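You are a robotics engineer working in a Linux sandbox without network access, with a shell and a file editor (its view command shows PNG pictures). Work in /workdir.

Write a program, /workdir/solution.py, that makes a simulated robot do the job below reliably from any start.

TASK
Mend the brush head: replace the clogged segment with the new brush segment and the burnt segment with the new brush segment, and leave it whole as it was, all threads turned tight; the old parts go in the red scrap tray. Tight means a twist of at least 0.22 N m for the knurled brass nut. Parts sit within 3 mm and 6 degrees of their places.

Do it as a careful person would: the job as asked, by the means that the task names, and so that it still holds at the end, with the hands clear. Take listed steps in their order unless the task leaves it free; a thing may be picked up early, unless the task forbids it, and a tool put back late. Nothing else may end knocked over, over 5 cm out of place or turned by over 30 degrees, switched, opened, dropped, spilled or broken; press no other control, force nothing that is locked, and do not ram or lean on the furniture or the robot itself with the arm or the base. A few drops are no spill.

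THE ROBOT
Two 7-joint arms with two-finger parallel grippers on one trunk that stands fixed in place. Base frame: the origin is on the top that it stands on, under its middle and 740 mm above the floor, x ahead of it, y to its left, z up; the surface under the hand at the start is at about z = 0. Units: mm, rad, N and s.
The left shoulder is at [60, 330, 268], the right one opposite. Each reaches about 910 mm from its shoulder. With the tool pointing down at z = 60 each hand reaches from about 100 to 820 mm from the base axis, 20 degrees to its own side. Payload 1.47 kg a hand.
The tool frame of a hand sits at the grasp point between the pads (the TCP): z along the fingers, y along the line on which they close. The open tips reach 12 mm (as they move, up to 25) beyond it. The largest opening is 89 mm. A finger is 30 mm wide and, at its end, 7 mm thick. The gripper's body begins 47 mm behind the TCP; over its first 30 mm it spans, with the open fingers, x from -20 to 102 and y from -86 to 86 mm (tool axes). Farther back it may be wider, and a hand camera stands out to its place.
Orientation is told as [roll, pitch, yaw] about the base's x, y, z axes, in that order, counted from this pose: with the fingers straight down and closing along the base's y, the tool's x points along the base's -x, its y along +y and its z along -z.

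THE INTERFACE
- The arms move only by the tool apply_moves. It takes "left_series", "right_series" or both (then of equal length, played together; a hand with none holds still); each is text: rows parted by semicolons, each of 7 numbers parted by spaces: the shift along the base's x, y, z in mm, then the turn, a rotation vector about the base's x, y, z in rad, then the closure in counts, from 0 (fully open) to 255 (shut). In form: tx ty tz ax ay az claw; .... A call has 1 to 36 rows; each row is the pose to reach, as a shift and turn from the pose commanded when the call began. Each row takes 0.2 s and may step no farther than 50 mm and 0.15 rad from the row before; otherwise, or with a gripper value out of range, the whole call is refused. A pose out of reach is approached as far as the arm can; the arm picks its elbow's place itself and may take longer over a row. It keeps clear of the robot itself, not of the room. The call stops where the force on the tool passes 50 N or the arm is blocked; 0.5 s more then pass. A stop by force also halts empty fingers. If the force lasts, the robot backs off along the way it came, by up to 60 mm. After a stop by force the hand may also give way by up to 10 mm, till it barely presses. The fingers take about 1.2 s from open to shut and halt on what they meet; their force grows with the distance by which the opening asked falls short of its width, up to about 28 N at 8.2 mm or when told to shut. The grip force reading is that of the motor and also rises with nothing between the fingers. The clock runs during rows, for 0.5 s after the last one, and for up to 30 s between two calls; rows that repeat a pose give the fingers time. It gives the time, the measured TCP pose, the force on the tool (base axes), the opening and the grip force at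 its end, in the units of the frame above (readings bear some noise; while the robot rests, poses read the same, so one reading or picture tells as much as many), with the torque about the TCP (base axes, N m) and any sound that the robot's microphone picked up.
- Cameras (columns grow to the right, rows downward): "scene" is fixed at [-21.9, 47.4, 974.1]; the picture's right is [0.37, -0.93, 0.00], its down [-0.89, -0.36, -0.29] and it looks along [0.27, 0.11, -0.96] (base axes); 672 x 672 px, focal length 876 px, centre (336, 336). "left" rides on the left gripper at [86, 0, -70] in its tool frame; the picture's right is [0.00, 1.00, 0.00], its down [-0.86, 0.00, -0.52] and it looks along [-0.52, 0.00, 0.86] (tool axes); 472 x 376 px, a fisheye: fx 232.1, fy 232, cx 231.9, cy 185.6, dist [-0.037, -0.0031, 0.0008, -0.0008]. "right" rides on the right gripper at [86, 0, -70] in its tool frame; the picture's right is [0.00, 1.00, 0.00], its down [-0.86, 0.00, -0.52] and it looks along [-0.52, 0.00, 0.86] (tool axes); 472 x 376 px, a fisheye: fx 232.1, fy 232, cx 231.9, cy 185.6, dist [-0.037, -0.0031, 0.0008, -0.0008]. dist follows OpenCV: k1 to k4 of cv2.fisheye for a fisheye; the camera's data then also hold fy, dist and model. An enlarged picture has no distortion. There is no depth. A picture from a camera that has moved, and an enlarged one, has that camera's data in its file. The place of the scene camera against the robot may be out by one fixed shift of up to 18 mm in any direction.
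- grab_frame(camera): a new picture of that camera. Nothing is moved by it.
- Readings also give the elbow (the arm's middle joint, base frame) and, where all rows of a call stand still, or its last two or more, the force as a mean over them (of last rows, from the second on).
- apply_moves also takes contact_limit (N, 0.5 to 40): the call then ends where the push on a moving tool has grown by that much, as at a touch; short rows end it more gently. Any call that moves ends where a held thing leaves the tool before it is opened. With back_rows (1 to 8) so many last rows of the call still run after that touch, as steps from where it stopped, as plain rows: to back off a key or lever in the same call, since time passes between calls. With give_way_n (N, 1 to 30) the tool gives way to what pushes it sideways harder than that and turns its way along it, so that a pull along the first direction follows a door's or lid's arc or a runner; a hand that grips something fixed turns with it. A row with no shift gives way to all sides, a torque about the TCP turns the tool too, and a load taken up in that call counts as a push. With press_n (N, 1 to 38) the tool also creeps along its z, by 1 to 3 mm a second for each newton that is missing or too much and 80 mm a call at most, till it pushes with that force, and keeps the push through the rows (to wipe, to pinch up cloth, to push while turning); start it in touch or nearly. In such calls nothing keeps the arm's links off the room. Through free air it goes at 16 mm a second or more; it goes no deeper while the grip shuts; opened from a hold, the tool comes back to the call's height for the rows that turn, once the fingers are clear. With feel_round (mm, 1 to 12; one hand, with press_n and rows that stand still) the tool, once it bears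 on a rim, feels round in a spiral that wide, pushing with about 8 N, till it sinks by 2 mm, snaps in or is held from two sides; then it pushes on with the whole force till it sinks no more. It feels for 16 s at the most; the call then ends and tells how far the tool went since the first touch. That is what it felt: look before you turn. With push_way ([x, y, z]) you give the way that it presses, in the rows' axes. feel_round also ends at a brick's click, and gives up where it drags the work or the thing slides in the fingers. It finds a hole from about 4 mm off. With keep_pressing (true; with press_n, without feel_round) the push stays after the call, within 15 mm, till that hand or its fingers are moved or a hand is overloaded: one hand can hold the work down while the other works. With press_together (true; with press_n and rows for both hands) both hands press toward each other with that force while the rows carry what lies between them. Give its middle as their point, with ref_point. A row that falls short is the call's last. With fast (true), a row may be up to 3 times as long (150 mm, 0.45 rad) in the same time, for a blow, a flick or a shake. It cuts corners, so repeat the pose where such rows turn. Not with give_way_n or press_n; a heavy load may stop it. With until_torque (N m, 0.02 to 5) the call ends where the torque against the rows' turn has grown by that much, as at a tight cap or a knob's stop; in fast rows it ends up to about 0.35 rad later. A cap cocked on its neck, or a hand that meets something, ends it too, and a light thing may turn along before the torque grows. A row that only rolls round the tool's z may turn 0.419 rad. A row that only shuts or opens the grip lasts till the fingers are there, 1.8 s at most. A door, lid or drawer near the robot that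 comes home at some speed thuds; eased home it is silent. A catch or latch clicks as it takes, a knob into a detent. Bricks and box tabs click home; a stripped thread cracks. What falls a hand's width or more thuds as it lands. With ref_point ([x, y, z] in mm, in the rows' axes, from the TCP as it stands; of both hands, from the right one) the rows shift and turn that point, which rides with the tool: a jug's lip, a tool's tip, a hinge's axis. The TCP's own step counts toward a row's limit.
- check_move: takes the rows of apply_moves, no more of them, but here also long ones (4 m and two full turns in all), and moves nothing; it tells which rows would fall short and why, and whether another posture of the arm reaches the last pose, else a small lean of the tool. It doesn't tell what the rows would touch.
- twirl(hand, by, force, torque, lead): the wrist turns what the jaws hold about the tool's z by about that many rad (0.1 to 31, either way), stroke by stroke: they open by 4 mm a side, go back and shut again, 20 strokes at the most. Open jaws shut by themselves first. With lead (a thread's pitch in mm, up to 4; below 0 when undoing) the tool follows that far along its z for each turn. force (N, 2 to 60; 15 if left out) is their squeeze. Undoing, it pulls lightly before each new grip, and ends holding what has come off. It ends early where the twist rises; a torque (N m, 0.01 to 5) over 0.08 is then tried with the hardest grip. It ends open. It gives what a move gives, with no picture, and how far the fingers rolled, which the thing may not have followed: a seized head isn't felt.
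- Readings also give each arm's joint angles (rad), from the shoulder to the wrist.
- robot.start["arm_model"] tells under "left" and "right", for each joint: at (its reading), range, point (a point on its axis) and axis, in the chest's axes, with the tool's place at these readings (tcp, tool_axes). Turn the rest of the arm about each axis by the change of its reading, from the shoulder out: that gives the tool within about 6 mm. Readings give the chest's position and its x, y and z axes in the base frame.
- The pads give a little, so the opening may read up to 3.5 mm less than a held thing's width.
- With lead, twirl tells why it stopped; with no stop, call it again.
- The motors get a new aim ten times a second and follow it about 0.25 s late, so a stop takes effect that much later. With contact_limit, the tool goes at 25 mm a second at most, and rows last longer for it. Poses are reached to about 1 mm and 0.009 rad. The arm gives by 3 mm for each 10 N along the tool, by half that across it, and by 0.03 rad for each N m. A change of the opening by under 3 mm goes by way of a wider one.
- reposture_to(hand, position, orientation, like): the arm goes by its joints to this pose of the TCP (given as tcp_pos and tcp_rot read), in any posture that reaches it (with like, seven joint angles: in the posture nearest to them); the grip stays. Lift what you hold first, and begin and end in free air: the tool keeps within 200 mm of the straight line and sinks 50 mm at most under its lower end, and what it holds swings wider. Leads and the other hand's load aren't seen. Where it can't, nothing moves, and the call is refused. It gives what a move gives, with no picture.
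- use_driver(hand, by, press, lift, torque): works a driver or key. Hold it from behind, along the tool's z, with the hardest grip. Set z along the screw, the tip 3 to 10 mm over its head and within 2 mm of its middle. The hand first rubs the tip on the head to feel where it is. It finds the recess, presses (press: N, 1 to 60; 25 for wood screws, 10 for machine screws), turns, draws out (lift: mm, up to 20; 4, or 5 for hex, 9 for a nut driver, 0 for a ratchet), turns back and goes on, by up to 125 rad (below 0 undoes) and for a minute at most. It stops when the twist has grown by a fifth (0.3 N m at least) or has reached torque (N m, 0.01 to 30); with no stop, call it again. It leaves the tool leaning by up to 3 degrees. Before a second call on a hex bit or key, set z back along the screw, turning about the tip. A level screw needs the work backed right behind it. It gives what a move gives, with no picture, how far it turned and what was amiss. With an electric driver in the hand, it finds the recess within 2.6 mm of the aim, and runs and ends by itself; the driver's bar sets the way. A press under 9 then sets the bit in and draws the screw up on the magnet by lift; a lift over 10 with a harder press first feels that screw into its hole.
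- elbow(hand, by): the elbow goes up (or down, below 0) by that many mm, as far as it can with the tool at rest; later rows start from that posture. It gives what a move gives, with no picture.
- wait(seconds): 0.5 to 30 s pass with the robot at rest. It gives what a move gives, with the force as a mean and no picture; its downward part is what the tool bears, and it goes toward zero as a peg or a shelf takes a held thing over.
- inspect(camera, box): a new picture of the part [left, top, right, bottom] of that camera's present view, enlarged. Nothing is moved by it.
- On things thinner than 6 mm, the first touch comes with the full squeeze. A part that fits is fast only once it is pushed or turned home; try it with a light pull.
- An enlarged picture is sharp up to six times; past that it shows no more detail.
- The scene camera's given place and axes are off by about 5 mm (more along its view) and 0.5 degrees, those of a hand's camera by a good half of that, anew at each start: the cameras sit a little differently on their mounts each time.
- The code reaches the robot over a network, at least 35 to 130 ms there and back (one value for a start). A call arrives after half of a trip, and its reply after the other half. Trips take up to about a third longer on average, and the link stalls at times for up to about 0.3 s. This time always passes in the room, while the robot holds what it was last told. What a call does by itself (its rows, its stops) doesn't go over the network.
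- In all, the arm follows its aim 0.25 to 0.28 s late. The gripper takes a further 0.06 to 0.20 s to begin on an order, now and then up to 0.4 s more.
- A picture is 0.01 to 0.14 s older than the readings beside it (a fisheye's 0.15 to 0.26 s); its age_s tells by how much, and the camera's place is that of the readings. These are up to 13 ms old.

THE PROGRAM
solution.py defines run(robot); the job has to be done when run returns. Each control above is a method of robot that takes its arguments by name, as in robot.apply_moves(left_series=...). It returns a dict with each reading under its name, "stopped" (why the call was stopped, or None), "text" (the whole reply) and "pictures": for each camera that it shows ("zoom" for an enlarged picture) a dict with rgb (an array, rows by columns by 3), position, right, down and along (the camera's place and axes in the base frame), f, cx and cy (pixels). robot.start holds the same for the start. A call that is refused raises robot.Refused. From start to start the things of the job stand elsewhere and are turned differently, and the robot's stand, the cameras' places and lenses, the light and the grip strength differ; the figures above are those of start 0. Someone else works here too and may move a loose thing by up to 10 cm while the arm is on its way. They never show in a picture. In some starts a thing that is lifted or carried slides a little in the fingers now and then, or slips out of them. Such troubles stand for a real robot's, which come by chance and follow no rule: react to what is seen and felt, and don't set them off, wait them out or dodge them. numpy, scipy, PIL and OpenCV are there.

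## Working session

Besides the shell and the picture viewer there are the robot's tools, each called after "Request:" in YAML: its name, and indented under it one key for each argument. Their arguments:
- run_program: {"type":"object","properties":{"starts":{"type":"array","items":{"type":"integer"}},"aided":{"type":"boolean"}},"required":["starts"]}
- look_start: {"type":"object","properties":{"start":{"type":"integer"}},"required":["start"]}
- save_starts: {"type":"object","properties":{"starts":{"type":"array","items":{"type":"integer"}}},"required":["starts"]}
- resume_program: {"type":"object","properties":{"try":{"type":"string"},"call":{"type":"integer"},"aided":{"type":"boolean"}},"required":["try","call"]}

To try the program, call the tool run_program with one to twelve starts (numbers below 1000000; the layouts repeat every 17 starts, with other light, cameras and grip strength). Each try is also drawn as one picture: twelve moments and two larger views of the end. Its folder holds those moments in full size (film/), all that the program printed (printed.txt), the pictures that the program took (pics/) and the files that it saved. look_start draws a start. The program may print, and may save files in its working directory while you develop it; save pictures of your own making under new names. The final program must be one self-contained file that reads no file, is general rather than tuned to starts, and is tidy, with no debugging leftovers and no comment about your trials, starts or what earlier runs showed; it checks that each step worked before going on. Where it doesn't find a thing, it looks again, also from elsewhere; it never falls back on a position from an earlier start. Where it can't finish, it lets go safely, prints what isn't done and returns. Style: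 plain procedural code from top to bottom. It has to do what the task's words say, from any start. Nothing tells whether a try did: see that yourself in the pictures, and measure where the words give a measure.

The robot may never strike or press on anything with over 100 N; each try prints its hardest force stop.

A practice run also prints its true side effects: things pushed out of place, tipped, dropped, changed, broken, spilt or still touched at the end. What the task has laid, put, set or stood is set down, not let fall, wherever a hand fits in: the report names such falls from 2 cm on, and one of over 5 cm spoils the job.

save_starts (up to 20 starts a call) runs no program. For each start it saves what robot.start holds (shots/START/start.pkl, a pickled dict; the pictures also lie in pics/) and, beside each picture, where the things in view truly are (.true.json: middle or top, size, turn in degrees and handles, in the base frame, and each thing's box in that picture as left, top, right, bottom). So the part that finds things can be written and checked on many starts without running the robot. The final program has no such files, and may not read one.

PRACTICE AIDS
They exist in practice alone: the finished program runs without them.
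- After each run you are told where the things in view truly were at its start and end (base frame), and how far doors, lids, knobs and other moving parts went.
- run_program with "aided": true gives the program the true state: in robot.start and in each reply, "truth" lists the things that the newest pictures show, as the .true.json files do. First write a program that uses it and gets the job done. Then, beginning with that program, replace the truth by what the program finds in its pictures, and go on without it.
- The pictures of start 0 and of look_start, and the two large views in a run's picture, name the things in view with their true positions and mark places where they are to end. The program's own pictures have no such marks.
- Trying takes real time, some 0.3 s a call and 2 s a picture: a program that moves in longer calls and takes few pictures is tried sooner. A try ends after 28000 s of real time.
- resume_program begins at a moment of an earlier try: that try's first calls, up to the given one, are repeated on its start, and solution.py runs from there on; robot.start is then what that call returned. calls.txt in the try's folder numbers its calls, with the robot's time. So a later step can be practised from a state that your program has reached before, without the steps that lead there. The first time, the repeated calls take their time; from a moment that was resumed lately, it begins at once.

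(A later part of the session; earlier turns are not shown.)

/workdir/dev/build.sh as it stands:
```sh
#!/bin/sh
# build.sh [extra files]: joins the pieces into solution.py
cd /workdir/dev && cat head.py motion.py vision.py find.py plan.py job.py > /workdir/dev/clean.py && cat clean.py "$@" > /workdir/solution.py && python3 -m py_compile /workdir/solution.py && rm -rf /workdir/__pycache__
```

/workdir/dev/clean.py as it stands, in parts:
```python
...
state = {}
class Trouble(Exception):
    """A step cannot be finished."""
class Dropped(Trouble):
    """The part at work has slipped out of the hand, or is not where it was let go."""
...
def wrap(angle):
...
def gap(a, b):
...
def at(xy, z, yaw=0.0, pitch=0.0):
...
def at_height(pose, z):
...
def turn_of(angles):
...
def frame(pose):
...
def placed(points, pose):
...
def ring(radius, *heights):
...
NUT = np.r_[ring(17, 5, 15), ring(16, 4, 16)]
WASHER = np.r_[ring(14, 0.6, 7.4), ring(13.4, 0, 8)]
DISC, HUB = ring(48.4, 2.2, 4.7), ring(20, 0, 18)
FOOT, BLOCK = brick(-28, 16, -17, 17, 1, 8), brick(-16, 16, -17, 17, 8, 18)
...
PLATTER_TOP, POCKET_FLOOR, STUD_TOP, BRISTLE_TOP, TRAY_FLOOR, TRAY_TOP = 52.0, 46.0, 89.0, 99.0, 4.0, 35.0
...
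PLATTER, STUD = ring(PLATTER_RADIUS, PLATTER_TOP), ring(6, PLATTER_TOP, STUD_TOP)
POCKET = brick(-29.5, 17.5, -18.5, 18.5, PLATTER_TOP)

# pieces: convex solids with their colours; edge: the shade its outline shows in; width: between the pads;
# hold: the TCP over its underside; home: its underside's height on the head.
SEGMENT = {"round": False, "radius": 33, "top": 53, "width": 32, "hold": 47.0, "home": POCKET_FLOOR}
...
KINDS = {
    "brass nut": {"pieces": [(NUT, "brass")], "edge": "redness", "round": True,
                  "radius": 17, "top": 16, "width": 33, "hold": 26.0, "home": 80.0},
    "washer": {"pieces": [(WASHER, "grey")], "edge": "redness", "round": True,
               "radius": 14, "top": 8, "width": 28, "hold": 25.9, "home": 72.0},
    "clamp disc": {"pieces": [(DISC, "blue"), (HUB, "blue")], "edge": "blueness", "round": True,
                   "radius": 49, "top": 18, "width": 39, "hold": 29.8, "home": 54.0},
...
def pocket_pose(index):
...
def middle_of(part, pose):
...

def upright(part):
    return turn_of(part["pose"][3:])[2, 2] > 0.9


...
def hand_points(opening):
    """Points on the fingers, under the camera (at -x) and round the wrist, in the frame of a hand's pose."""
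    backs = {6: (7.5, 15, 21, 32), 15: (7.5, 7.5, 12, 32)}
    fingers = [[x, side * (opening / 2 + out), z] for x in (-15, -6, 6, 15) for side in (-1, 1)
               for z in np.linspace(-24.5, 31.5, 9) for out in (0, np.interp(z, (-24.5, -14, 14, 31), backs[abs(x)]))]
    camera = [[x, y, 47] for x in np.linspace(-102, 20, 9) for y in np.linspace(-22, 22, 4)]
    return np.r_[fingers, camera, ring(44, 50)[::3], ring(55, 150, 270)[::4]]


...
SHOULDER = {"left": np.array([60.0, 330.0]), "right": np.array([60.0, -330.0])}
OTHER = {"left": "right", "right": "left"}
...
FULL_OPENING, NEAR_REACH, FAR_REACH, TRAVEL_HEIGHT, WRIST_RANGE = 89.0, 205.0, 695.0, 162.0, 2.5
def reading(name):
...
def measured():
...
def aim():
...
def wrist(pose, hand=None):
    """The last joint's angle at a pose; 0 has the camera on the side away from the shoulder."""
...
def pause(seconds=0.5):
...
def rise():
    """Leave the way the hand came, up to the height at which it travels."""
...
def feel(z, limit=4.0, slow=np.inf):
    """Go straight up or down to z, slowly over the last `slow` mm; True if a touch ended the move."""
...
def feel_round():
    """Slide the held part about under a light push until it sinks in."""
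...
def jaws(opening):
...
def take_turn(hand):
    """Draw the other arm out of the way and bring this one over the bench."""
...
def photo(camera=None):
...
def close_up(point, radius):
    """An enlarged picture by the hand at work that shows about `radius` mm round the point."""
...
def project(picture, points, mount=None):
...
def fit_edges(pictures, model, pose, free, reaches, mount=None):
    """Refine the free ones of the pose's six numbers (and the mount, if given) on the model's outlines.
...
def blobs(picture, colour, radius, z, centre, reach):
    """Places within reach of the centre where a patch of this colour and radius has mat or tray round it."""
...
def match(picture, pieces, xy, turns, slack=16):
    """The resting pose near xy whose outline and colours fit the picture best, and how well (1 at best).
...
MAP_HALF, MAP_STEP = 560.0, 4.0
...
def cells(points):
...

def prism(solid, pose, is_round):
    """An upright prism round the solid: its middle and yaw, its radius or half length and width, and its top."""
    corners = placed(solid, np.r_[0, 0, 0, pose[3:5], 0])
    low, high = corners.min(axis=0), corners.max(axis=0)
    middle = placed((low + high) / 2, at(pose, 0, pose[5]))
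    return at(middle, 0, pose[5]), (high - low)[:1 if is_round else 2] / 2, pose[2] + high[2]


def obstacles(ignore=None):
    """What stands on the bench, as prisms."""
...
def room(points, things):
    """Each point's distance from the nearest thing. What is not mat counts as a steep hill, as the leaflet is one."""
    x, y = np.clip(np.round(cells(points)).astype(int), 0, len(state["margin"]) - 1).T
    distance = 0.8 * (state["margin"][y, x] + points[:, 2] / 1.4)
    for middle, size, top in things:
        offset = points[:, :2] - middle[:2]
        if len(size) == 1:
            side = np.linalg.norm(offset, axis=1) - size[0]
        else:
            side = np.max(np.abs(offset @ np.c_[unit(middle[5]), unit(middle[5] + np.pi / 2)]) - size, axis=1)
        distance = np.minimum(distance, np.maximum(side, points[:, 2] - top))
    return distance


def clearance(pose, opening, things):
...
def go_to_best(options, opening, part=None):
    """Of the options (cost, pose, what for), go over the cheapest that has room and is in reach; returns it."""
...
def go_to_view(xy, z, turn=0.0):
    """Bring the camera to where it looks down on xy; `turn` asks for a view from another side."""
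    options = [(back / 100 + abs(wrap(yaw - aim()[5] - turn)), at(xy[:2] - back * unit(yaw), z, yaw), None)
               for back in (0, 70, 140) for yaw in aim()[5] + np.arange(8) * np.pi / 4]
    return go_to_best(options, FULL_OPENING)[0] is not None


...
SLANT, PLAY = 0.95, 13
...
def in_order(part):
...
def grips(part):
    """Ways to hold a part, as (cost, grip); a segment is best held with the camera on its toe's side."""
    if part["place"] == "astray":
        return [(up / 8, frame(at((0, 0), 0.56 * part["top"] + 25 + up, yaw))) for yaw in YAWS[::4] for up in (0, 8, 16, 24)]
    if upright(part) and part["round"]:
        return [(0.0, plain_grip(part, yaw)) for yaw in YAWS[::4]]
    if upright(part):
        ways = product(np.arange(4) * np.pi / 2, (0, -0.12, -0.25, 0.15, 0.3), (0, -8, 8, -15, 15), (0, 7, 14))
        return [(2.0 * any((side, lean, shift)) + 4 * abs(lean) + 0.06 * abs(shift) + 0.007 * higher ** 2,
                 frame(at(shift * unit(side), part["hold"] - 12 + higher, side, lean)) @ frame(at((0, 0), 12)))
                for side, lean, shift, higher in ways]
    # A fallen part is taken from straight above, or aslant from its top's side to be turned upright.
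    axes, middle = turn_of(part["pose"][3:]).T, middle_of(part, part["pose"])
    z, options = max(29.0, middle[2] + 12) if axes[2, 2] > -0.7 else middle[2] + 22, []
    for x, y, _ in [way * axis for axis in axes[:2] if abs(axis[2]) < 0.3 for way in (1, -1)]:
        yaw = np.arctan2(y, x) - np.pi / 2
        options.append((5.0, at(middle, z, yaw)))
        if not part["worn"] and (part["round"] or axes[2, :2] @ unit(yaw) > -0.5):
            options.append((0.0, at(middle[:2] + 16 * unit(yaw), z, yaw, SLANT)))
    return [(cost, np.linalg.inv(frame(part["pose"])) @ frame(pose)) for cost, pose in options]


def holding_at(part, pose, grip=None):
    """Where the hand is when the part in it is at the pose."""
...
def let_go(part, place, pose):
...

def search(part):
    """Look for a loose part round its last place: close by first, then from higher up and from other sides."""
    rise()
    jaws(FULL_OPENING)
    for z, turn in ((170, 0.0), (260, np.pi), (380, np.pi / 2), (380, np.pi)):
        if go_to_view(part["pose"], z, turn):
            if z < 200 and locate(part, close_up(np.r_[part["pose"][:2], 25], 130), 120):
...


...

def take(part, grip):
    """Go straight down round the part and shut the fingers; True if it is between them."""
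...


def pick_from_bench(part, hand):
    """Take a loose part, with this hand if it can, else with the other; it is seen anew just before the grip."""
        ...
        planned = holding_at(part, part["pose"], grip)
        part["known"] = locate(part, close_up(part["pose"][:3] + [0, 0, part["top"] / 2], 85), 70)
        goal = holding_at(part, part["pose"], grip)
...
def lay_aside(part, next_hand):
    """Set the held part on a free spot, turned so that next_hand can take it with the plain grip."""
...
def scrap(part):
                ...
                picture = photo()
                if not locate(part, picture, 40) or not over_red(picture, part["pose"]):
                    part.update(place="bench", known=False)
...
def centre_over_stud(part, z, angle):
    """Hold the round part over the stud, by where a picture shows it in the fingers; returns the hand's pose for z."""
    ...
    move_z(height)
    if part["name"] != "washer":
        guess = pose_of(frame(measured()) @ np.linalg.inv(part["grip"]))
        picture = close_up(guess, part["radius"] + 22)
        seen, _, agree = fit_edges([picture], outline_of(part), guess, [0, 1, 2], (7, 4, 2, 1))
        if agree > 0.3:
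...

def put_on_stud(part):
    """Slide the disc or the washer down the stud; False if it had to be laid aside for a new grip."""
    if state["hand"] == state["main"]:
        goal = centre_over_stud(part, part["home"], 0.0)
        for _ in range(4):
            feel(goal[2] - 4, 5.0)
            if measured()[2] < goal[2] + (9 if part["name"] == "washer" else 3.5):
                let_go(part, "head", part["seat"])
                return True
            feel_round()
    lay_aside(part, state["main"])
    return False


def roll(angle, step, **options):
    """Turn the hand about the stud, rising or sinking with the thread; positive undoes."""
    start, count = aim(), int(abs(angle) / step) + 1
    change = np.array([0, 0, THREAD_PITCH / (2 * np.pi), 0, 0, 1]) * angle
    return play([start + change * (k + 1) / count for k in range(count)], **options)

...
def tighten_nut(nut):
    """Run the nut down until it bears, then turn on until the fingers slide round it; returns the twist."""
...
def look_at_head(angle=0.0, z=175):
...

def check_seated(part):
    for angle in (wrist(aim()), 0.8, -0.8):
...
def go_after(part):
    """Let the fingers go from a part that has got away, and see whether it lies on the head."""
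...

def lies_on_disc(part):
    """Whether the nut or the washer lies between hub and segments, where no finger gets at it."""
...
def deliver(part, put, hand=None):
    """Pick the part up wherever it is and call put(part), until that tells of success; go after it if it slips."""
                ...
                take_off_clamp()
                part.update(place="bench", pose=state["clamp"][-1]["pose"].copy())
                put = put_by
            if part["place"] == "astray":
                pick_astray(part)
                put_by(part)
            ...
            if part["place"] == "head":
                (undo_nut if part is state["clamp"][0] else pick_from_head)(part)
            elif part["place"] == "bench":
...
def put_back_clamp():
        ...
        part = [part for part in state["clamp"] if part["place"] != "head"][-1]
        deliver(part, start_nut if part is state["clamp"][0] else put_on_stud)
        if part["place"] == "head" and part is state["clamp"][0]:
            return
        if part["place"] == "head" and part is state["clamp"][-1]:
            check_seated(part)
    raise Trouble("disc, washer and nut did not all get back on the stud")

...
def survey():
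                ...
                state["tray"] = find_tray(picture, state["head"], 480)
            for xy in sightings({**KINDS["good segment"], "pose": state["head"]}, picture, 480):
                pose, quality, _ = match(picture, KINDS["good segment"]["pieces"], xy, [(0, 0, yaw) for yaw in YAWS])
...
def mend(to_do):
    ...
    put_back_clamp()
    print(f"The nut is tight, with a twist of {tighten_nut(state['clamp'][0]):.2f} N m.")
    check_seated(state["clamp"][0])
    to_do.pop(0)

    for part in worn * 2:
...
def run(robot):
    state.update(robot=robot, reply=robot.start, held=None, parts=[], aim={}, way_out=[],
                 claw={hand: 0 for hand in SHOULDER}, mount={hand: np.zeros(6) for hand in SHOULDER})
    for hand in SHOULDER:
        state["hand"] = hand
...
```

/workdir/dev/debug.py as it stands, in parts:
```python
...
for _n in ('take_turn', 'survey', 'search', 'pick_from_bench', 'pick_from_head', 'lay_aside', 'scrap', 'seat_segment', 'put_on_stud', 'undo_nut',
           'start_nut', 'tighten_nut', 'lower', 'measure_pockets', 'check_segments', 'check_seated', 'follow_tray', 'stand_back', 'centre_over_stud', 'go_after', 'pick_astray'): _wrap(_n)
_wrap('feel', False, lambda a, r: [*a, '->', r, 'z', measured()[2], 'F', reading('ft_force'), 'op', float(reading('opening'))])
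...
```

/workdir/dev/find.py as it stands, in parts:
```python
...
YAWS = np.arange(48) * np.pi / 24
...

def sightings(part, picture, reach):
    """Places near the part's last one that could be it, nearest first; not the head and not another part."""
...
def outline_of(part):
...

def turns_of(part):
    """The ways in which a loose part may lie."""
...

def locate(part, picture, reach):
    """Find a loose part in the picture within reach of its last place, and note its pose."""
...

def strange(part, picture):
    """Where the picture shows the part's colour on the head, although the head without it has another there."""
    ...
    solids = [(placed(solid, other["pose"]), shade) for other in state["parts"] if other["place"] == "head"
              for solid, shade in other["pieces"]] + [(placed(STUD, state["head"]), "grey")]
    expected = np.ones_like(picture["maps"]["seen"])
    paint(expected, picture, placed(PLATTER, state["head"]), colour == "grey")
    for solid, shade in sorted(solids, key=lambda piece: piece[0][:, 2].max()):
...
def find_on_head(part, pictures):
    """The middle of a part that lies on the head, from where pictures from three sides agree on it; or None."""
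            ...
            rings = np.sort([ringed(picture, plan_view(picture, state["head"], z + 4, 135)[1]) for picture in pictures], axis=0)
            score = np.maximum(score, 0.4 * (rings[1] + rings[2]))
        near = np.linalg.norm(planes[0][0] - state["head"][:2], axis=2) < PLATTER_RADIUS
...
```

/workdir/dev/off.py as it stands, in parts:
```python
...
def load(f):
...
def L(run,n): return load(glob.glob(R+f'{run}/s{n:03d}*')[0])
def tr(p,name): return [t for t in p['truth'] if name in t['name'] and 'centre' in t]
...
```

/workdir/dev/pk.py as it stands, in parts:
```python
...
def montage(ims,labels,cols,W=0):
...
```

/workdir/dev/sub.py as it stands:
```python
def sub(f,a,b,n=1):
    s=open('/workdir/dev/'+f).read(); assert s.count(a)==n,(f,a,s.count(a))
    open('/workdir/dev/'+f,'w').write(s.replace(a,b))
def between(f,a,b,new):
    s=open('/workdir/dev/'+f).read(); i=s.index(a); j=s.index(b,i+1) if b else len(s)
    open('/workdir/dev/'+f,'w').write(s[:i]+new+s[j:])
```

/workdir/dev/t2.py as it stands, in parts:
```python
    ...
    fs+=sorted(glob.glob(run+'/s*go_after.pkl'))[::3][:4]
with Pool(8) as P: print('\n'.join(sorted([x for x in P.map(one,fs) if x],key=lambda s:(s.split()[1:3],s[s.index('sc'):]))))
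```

View /workdir/pics/a.png

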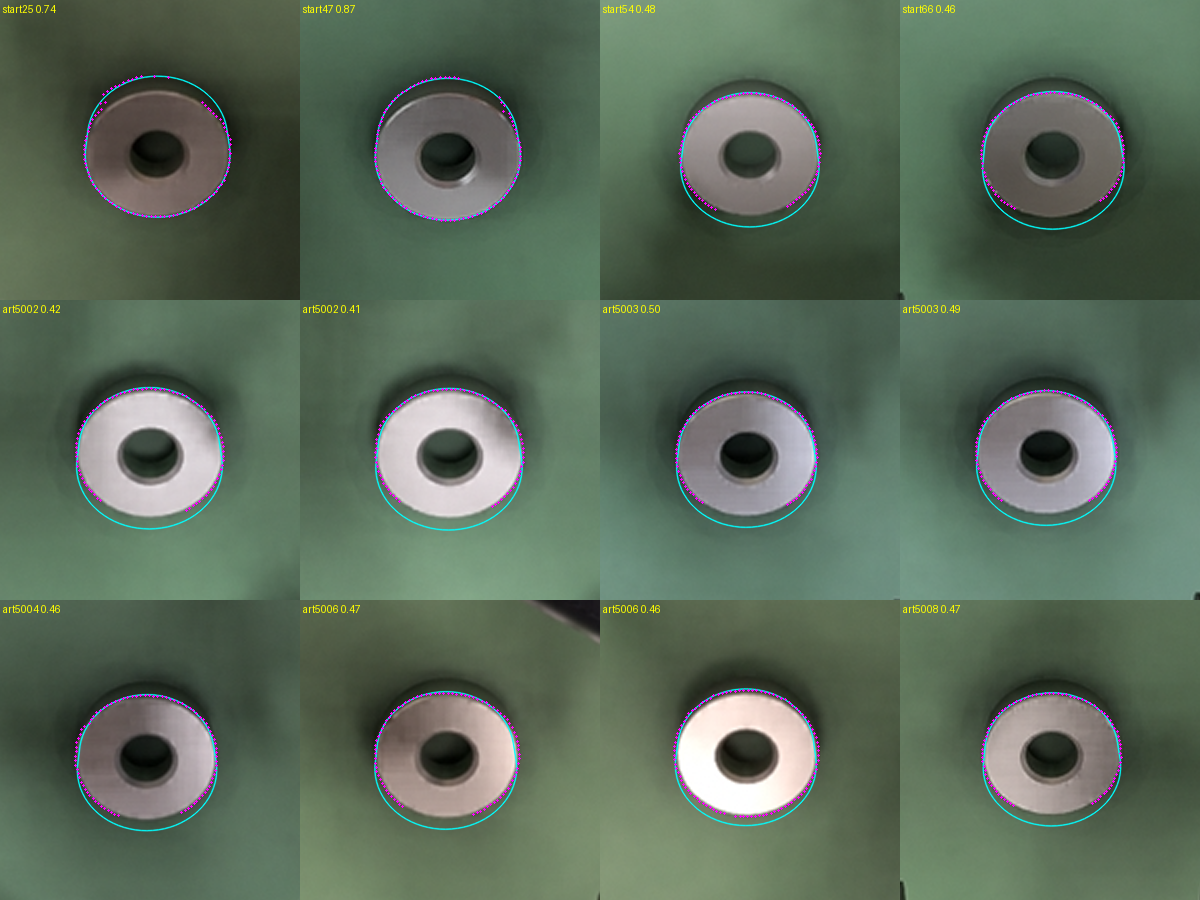

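```bash
cd /workdir; cat > dev/t.py <<'E'
exec(open('/workdir/dev/off.py').read())
res={}
for run in sorted(glob.glob(R+'02[68]*')):
    for f in sorted(glob.glob(run+'/s*pick_from_bench.pkl')+glob.glob(run+'/s*search.pkl')):
        d=pickle.load(open(f,'rb')); 
        if d['pic'].get('model')=='fisheye': continue
        T=[t for t in d['truth'] or [] if 'washer' in t['name'] and 'centre' in t]
        if not T or gap(T[0]['centre'],d['pose'])>(12 if 'pick' in f else 80) or T[0]['centre'][2]>5: continue
        p=load(f)
        c=np.array(T[0]['centre'],float); w={**KINDS['washer']}
        pose0,q,_=match(p,w['pieces'],c[:2],[(0,0,0)])
        Rz=turn_of([0,0,-p['tcp'][5]])[:2,:2]
        for name,model in dict(old=outline_of(w),red=[(ring(13.8,7.6),'redness','grey')],bri=[(ring(13.8,7.6),'brightness','grey')]).items():
            pose,_,a=fit_edges([p],model,pose0,[0,1],(4,2,1))
            res.setdefault((name,'pick' in f),[]).append([*(Rz@(pose[:2]-c[:2])),a])
for k,v in res.items():
    v=np.array(v); print(k,len(v),'mean',v.mean(0),'sd',v.std(0),'max',np.abs(v[:,:2]).max(0),'min agree',v[:,2].min())
E
python3 dev/t.py
```

```text
('old', True) 49 mean [ 0.54 -0.19  0.65] sd [1.32 0.59 0.15] max [3.29 1.39] min agree 0.41
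('red', True) 49 mean [-0.6  -0.19  0.75] sd [0.49 0.6  0.16] max [1.52 1.64] min agree 0.4
('bri', True) 49 mean [-0.6  -0.22  1.  ] sd [0.44 0.61 0.01] max [1.33 1.54] min agree 0.91
('old', False) 31 mean [ 0.98 -0.07  0.91] sd [0.56 0.56 0.11] max [2.06 1.18] min agree 0.67
('red', False) 31 mean [-0.49 -0.33  0.69] sd [0.69 0.53 0.19] max [1.68 1.46] min agree 0.41
('bri', False) 31 mean [-0.   -0.21  1.  ] sd [0.55 0.45 0.  ] max [1.13 1.23] min agree 1.0
```

```bash
cd /workdir; cat > dev/t.py <<'E'
exec(open('/workdir/dev/off.py').read())
res={}
def add(p):
    r=p['rgb'][...,0].astype(np.float32); p['maps']['shine']=np.sqrt(2*r)/10
for run in sorted(glob.glob(R+'02[68]*')):
    for f in sorted(glob.glob(run+'/s*pick_from_bench.pkl')+glob.glob(run+'/s*search.pkl')+glob.glob(run+'/s*go_after.pkl')+glob.glob(run+'/s*check_seated.pkl')):
        d=pickle.load(open(f,'rb')); 
        if d['pic'].get('model')=='fisheye': continue
        T=[t for t in d['truth'] or [] if 'washer' in t['name'] and 'centre' in t]
        w={**KINDS['washer']}
        if 'go_after' in f or 'check_seated' in f:
            P={q['name']:q for q in d['parts']}
            if P['brass nut']['place']=='head' or P['clamp disc']['place']!='head': continue
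            p=load(f); add(p)
            on=bool(T) and gap(T[0]['centre'],d['head'])<3 and abs(T[0]['centre'][2]-76)<2
            for name in ('redness','brightness','shine'):
                pose,_,a=fit_edges([p],[(ring(13.8,7.6),name,'grey')],at(d['head'],72),[2],(4,2,1))
                res.setdefault((name,'seat',on),[]).append([0,pose[2]-72,a])
            continue
        if not T or gap(T[0]['centre'],d['pose'])>(12 if 'pick' in f else 80) or T[0]['centre'][2]>5: continue
        p=load(f); add(p)
        c=np.array(T[0]['centre'],float)
        pose0,q,_=match(p,w['pieces'],c[:2],[(0,0,0)])
        Rz=turn_of([0,0,-p['tcp'][5]])[:2,:2]
        for name,model in dict(shine=[(ring(13.8,7.6),'shine','grey')]).items():
            pose,_,a=fit_edges([p],model,pose0,[0,1],(4,2,1))
            res.setdefault((name,'pick' in f),[]).append([*(Rz@(pose[:2]-c[:2])),a])
for k,v in res.items():
    v=np.array(v); print(k,len(v),'mean',v.mean(0),'sd',v.std(0),'max',np.abs(v[:,:2]).max(0),'agree',v[:,2].min(),v[:,2].max())
E
python3 dev/t.py
```

```text
('redness', 'seat', np.False_) 99 mean [ 0.   -7.71  0.1 ] sd [0.   2.54 0.01] max [0.   9.65] agree 0.06 0.13
('brightness', 'seat', np.False_) 99 mean [ 0.   -7.31  0.1 ] sd [0.   5.31 0.02] max [ 0.   13.83] agree 0.0 0.12
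('shine', 'seat', np.False_) 99 mean [ 0.   -8.96  0.09] sd [0.   0.76 0.01] max [ 0.   10.43] agree 0.05 0.12
('shine', True) 49 mean [-0.6  -0.21  1.  ] sd [0.44 0.61 0.02] max [1.33 1.54] agree 0.88 1.0
('shine', False) 31 mean [-0.  -0.2  1. ] sd [0.55 0.44 0.  ] max [1.15 1.22] agree 1.0 1.0
('redness', 'seat', True) 9 mean [0.   0.92 0.5 ] sd [0.   0.64 0.03] max [0.   2.53] agree 0.46 0.56
('brightness', 'seat', True) 9 mean [ 0.   -0.52  0.99] sd [0.   0.39 0.04] max [0.   1.13] agree 0.88 1.0
('shine', 'seat', True) 9 mean [ 0.   -0.44  0.97] sd [0.   0.36 0.06] max [0.   0.87] agree 0.81 1.0
```

```bash
cd /workdir/dev; python3 - <<'E'
from sub import *
# --- head
sub('head.py','''WASHER = np.r_[ring(14, 0.6, 7.4), ring(13.4, 0, 8)]
''','''WASHER, WASHER_FACE = np.r_[ring(14, 0.6, 7.4), ring(13.4, 0, 8)], ring(13.8, 7.6)
''')
sub('head.py','''# pieces: convex solids with their colours; edge: the shade its outline shows in; width: between the pads;
# hold: the TCP over its underside; home: its underside's height on the head.''','''# pieces: convex solids with their colours; outline: the solid whose edges are fitted, the shade they show in and
# its colour (the washer's side mirrors what it lies on, so only its face counts); width: between the pads;
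# hold: the TCP over its underside; home: its underside's height on the head.''')
sub('head.py','"edge": "redness", "round": True,\n                  "radius": 17','"outline": (NUT, "redness", "brass"), "round": True,\n                  "radius": 17')
sub('head.py','"edge": "redness", "round": True,\n               "radius": 14','"outline": (WASHER_FACE, "brightness", "grey"), "round": True,\n               "radius": 14')
sub('head.py','"edge": "blueness", ','"outline": (DISC, "blueness", "blue"), ')
sub('head.py','''    """Points on the fingers, under the camera (at -x) and round the wrist, in the frame of a hand's pose."""''','''    """Points on fingers and links, under the camera (at -x) and round the wrist, in the frame of a hand's pose."""''')
sub('head.py','''    camera = [[x, y, 47] for x in np.linspace(-102, 20, 9) for y in np.linspace(-22, 22, 4)]
    return np.r_[fingers, camera, ring(44, 50)[::3], ring(55, 150, 270)[::4]]''','''    links = [[x, share * (70 + 0.18 * opening), 47] for x in (-15, 15) for share in np.linspace(-1, 1, 9)]
    camera = [[x, y, 47] for x in np.linspace(-102, 20, 9) for y in np.linspace(-22, 22, 4)]
    return np.r_[fingers, links, camera, ring(44, 77)[::3], ring(55, 150, 270)[::4]]''')
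# --- find
between('find.py','def sightings(','def turns_of(','''def sightings(part, picture, near, reach):
    """Places that could be the part, nearest first: on the mat, and not the head, an arm's foot or another part."""
    colour, eye = part["pieces"][0][1], picture["position"]
    radius, z = (part["radius"], 0.7 * part["top"]) if part["round"] else (17, 32)
    taken = [(other["pose"], 28) for other in state["parts"] if other is not part and other["place"] in ("bench", "tray")
             and (other["pieces"][0][1] == colour or colour == "grey" and not other["round"])]
    taken += [(state["head"], 95), *((shoulder, 80) for shoulder in SHOULDER.values())]
    places = []
    for xy in blobs(picture, colour, radius, z, near, reach):
        over = xy + (eye[:2] - xy) * (BRISTLE_TOP - z) / (eye[2] - z)
        if gap(over, state["head"]) > 88 and on_mat(xy) > -10 and all(gap(xy, place) > size for place, size in taken):
            places.append(xy)
    return sorted(places, key=lambda xy: gap(xy, near))


''')
between('find.py','def locate(','def strange(','''def locate(part, picture, near, reach):
    """Find a loose part in the picture within reach of a place, and note its pose."""
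    disc = state["clamp"][-1]
    for xy in sightings(part, picture, near, reach)[:4]:
        pose, quality, fits = match(picture, part["pieces"], xy, turns_of(part))
        if quality < 0.45:
            continue
        stayed = gap(middle_of(part, pose), middle_of(part, part["pose"])) < 13
        part["scores"] = fits[:, 0] + stayed * part["scores"]
        best, poses = part["scores"].argmax(), fits[:, 1:]
        if part is not disc and disc["place"] == "bench" and gap(pose, disc["pose"]) < disc["radius"]:
            poses[:, 2] += DISC[:, 2].max()
        pose = poses[best]
        if part["round"]:
            flat, _, agree = fit_edges([picture], [part["outline"]], poses[0], [0, 1], (4, 2, 1))
            pose = flat if agree > (0.7 if best else 0.3) else pose
        elif part["worn"] and not any(pose[3:5]):
            # All of one colour, it hardly shows toe from heel, so it keeps the way round that it had.
            pose[5] = part["pose"][5] + wrap(2 * (pose[5] - part["pose"][5])) / 2
        part["pose"] = pose
        return True
    return False


''')
sub('find.py','''              for solid, shade in other["pieces"]] + [(placed(STUD, state["head"]), "grey")]
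''','''              for solid, shade in other["pieces"]] + [(placed(STUD, state["head"]), "grey")]
    solids += [(placed(POCKET - [0, 0, POCKET_FLOOR], pocket_pose(index)), "dark") for index in range(6)]
''')
sub('find.py','0.4 * (rings[1] + rings[2])','0.37 * (rings[1] + rings[2])')
# --- plan
sub('plan.py','''def prism(''','''def on_mat(points):
    """How far inside the bare mat these places lie; less than 0 off it."""
    x, y = np.clip(np.round(cells(points)).astype(int), 0, len(state["margin"]) - 1).T
    return state["margin"][y, x]


def prism(''')
sub('plan.py','''    x, y = np.clip(np.round(cells(points)).astype(int), 0, len(state["margin"]) - 1).T
    distance = 0.8 * (state["margin"][y, x] + points[:, 2] / 1.4)''','''    distance = 0.8 * (on_mat(points) + points[:, 2] / 1.4)''')
sub('plan.py','''    return go_to_best(options, FULL_OPENING)[0] is not None
''','''    parked = state["aim"][OTHER[state["hand"]]]
    return go_to_best([option for option in options if z < 200 or gap(option[1], parked) > 250], FULL_OPENING)[0] is not None
''')
# --- job
sub('job.py','''        return [(up / 8, frame(at((0, 0), 0.56 * part["top"] + 25 + up, yaw))) for yaw in YAWS[::4] for up in (0, 8, 16, 24)]''',
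'''        return [(up / 8, frame(at((0, 0), 0.56 * part["top"] + 25 + up, yaw)))
                for yaw in YAWS[::4] for up in ((0,) if part["round"] else (0, 8, 16, 24))]''')
between('job.py','def search(','def take(','''def look_closely(part, xy, reach):
    return go_to_view(xy, 170) and locate(part, close_up(np.r_[xy[:2], 25], 100 + reach / 4), xy, reach)


def search(part):
    """Look for a loose part round its last place: close by first, then from higher up and from other sides."""
    rise()
    jaws(FULL_OPENING)
    if look_closely(part, part["pose"], 120):
        return True
    for z, turn in ((260, np.pi), (380, np.pi / 2), (380, np.pi)):
        if go_to_view(part["pose"], z, turn):
            picture = photo()
            places = [xy for xy in sightings(part, picture, part["pose"], 1.3 * z)[:5]
                      if match(picture, part["pieces"], xy, turns_of(part))[1] > 0.4]
            if any(look_closely(part, xy, 50) for xy in places[:2]):
                return True
    return False


def go_to_grip(part):
    """Go over the part and open the jaws as far as there is room; returns the grip, or None if there is none."""
    least = part["width"] + (7 if in_order(part) or part["round"] else 30 if part["place"] == "astray" else 18)
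    options = []
    for cost, grip in grips(part):
        cost += sum(1.5 * (abs(grip[:3, 1] @ bad[:3, 1]) > 0.9) + 1.5 * np.allclose(grip, bad) for bad in part["spoilt"])
        options.append((cost, holding_at(part, part["pose"], grip), grip))
    pose, grip = go_to_best(options, least, part)
    if pose is not None:
        jaws(least + np.clip(2 * clearance(pose, least, obstacles(part)), 0, 6 if in_order(part) else 12))
    return grip


''')
sub('job.py','locate(part, close_up(part["pose"][:3] + [0, 0, part["top"] / 2], 85), 70)','locate(part, close_up(middle_of(part, part["pose"]), 85), part["pose"], 70)')
sub('job.py','locate(part, picture, 40)','locate(part, picture, pose, 40)')
sub('job.py','''    if part["name"] != "washer":
        guess''','''    if part["name"] != "washer":
        guess''')
sub('job.py','outline_of(part), guess','[part["outline"]], guess')
between('job.py','def put_on_stud(','def roll(','''def put_on_stud(part):
    """Slide the disc or the washer down the stud; False if it had to be laid aside for a new grip."""
    if state["hand"] == state["main"] and upright(part):
        goal = centre_over_stud(part, part["home"], 0.0)
        for _ in range(4):
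            feel(goal[2] - 4, 5.0)
            if gap(measured(), goal) > 5:
                break
            if measured()[2] < goal[2] + (9 if part["name"] == "washer" else 3.5):
                let_go(part, "head", part["seat"])
                if not sits(part):
                    raise Dropped(f"the {part['name']} does not lie in its place")
                return True
            feel_round()
    lay_aside(part, state["main"])
    return False


''')
sub('job.py','''    if state["hand"] == state["main"]:
        for attempt in range(3):
            goal = centre_over_stud(nut, STUD_TOP, WRIST_RANGE)
            feel(goal[2] - 5, 4.0)
            if attempt or''','''    if state["hand"] == state["main"] and upright(nut):
        for again in range(3):
            goal = centre_over_stud(nut, STUD_TOP, WRIST_RANGE)
            feel(goal[2] - 5, 4.0)
            if again or''')
between('job.py','def check_seated(','def lies_on_disc(','''def sits(part):
    """Whether a picture shows the round part on the stud, at its height."""
    for angle in (wrist(aim()), 0.8, -0.8):
        seen, _, agree = fit_edges([look_at_head(angle)], [part["outline"]], part["seat"], [2], (4, 2, 1))
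        if agree > 0.3 and abs(seen[2] - part["home"]) < 2.5:
            return True
    return False


# ---------------------------------------------------------------- the job
def look_on_head(part):
    """If a part that has got away lies on the head, note where."""
    if state["hand"] != state["main"]:
        take_turn(state["main"])
    middle = find_on_head(part, [look_at_head(angle, 185) for angle in (2.1, 0.0, -2.1)])
    if middle is not None:
        pose = at(middle, middle[2] - 0.56 * part["top"])
        if part["seat"] is not None and gap(pose, part["seat"]) < 7 and pose[2] < part["home"] + 13:
            part.update(place="head", pose=at_height(part["seat"], STUD_TOP - 1 if is_nut(part) else part["home"]))
        else:
            part.update(place="astray", pose=pose)


def go_after(part):
    """Let the fingers go from a part that has got away; it counts as lying on the bench unless seen on the head."""
    state["held"] = None
    part.update(place="bench", known=False, fallen=True, pose=at(measured(), 0), scores=0.0)
    pause(1.0)
    jaws(max(reading("opening"), part["width"] + PLAY))
    if gap(part["pose"], state["head"]) < 190:
        look_on_head(part)


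''')
sub('job.py','''                part.update(place="bench", pose=state["clamp"][-1]["pose"].copy())
                put = put_by
''','''                part.update(place="bench", pose=state["clamp"][-1]["pose"].copy())
                look_on_head(part)
                put = put_by
''')
sub('job.py','(undo_nut if part is state["clamp"][0] else pick_from_head)(part)','(undo_nut if is_nut(part) else pick_from_head)(part)')
sub('job.py','''        deliver(part, start_nut if part is state["clamp"][0] else put_on_stud)
        if part["place"] == "head" and part is state["clamp"][0]:
            return
        if part["place"] == "head" and part is state["clamp"][-1]:
            check_seated(part)
''','''        deliver(part, start_nut if is_nut(part) else put_on_stud)
        if part["place"] == "head" and is_nut(part):
            return
''')
sub('job.py','''    print(f"The nut is tight, with a twist of {tighten_nut(state['clamp'][0]):.2f} N m.")
    check_seated(state["clamp"][0])
''','''    print(f"The nut is tight, with a twist of {tighten_nut(state['clamp'][0]):.2f} N m.")
    if not sits(state["clamp"][0]):
        raise Trouble("the nut does not sit at its height")
''')
sub('job.py','sightings({**KINDS["good segment"], "pose": state["head"]}, picture, 480)','sightings(KINDS["good segment"], picture, state["head"], 480)')
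sub('job.py','''way_out=[],
''','''way_out=[],
                 map_centre=np.zeros(2), margin=np.full((1, 1), MAP_HALF),
''')
sub('head.py','''def upright(part):''','''def is_nut(part):
    return part["name"] == "brass nut"


def upright(part):''')
sub('debug.py',"'check_seated', ","'sits', 'look_on_head', ")
E
cd /workdir; dev/build.sh; grep -n "outline_of\|check_seated" dev/clean.py; sed -i "s/^src=open.*/src=open('\/workdir\/dev\/find.py').read(); src=src[src.index('def find_on_head'):].replace('return points[best].mean(axis=0) if scores.max() > 0.4 else None','return points[best].mean(axis=0), scores.max(), 0')/" dev/t2.py; sed -i 's/with Pool(8)/with Pool(2)/' dev/t2.py; python3 dev/t2.py '02[24]_start[34][29]' 2>/dev/null
```

```text
start39 brass  HEAD sc 0.71 col 0.00 [-0. -0. -7.]
start39 burnt  HEAD sc 0.74 col 0.00 [ -6.  40. -15.]
start39 clamp  HEAD sc 0.96 col 0.00 [-1. -0. -3.]
start42 clogge off sc 0.65 col 0.00 
start42 clogge off sc 0.65 col 0.00 
start42 clogge off sc 0.66 col 0.00 
start42 clogge off sc 0.67 col 0.00 
start39 washer HEAD sc 0.83 col 0.00 [-1.  0. -6.]
```

```bash
cd /workdir; cat > dev/t.py <<'E'
exec(open('/workdir/dev/off.py').read())
ims=[];labs=[]
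for run,name in (('start42','clogged'),('start39','burnt')):
  for f in sorted(glob.glob(R+'02[24]_'+run+'/s*go_after.pkl'))[::3]:
    d=pickle.load(open(f,'rb')); lost=[p for p in d['parts'] if p['fallen'] and p['place']=='bench' and not p['known']]
    if len(lost)!=1 or name not in lost[0]['name']: continue
    n=int(f.split('/')[-1][1:4]); r=f.split('/')[-2]; ps=[L(r,n+k) for k in range(3)]; state['parts']=d['parts']
    m=find_on_head(lost[0],ps); print(r,m-np.r_[state['head'][:2],0],[(p['name'],p['place']) for p in d['parts']],[t['centre'] for t in tr(ps[0],name)])
    for p in ps:
        s=strange(lost[0],p); im=p['rgb'].copy(); im[...,2]=np.maximum(im[...,2],255*s); im[...,0]=np.maximum(im[...,0],255*s)
        cv2.circle(im,tuple(project(p,m).astype(int)),5,(0,255,0),2); ims.append(im); labs.append(r)
    break
montage(ims,labs,3,400).save('/workdir/pics/a.png')
E
python3 dev/t.py
```

```text
024_start42 [ 15.16 -16.56  56.15] [('good segment', 'bench'), ('good segment', 'bench'), ('good segment', 'head'), ('good segment', 'head'), ('burnt segment', 'head'), ('good segment', 'head'), ('clogged segment', 'bench'), ('good segment', 'head'), ('brass nut', 'bench'), ('washer', 'bench'), ('clamp disc', 'bench')] []
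024_start39 [  9.31 -17.45  56.95] [('good segment', 'head'), ('good segment', 'bench'), ('good segment', 'head'), ('good segment', 'head'), ('burnt segment', 'bench'), ('good segment', 'head'), ('clogged segment', 'tray'), ('good segment', 'head'), ('brass nut', 'bench'), ('washer', 'bench'), ('clamp disc', 'bench')] [[379.0, 253.0, 24.0]]
```

View /workdir/pics/a.png

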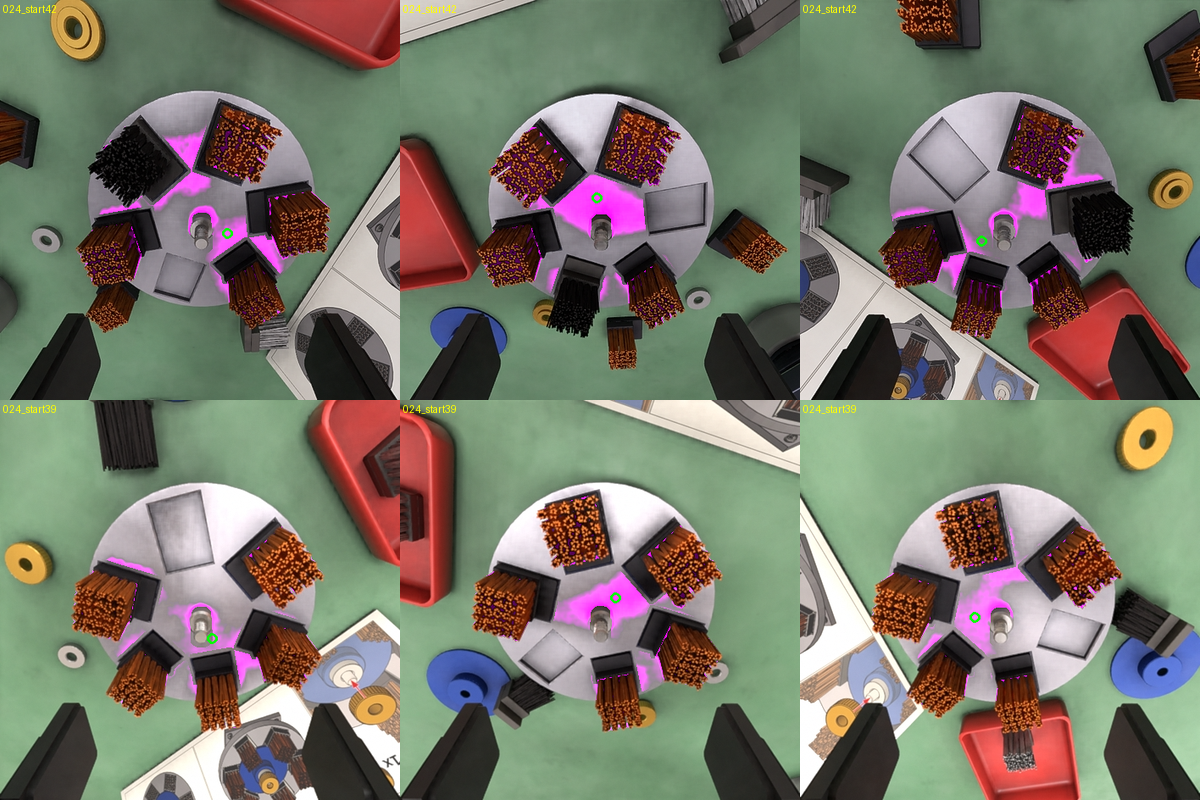

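```bash
cd /workdir/dev; python3 - <<'E'
from sub import *
sub('find.py','''    solids += [(placed(POCKET - [0, 0, POCKET_FLOOR], pocket_pose(index)), "dark") for index in range(6)]
''','')
sub('job.py','''    if gap(part["pose"], state["head"]) < 190:
        look_on_head(part)
''','''    # A worn segment looks much like a shadow on the platter, so for it the bench is searched first.
    part["known"] = part["worn"] and search(part)
    if not part["known"] and gap(part["pose"], state["head"]) < 190:
        look_on_head(part)
''')
E
cd /workdir; dev/build.sh debug.py drops.py
```

```text
(no output)
```

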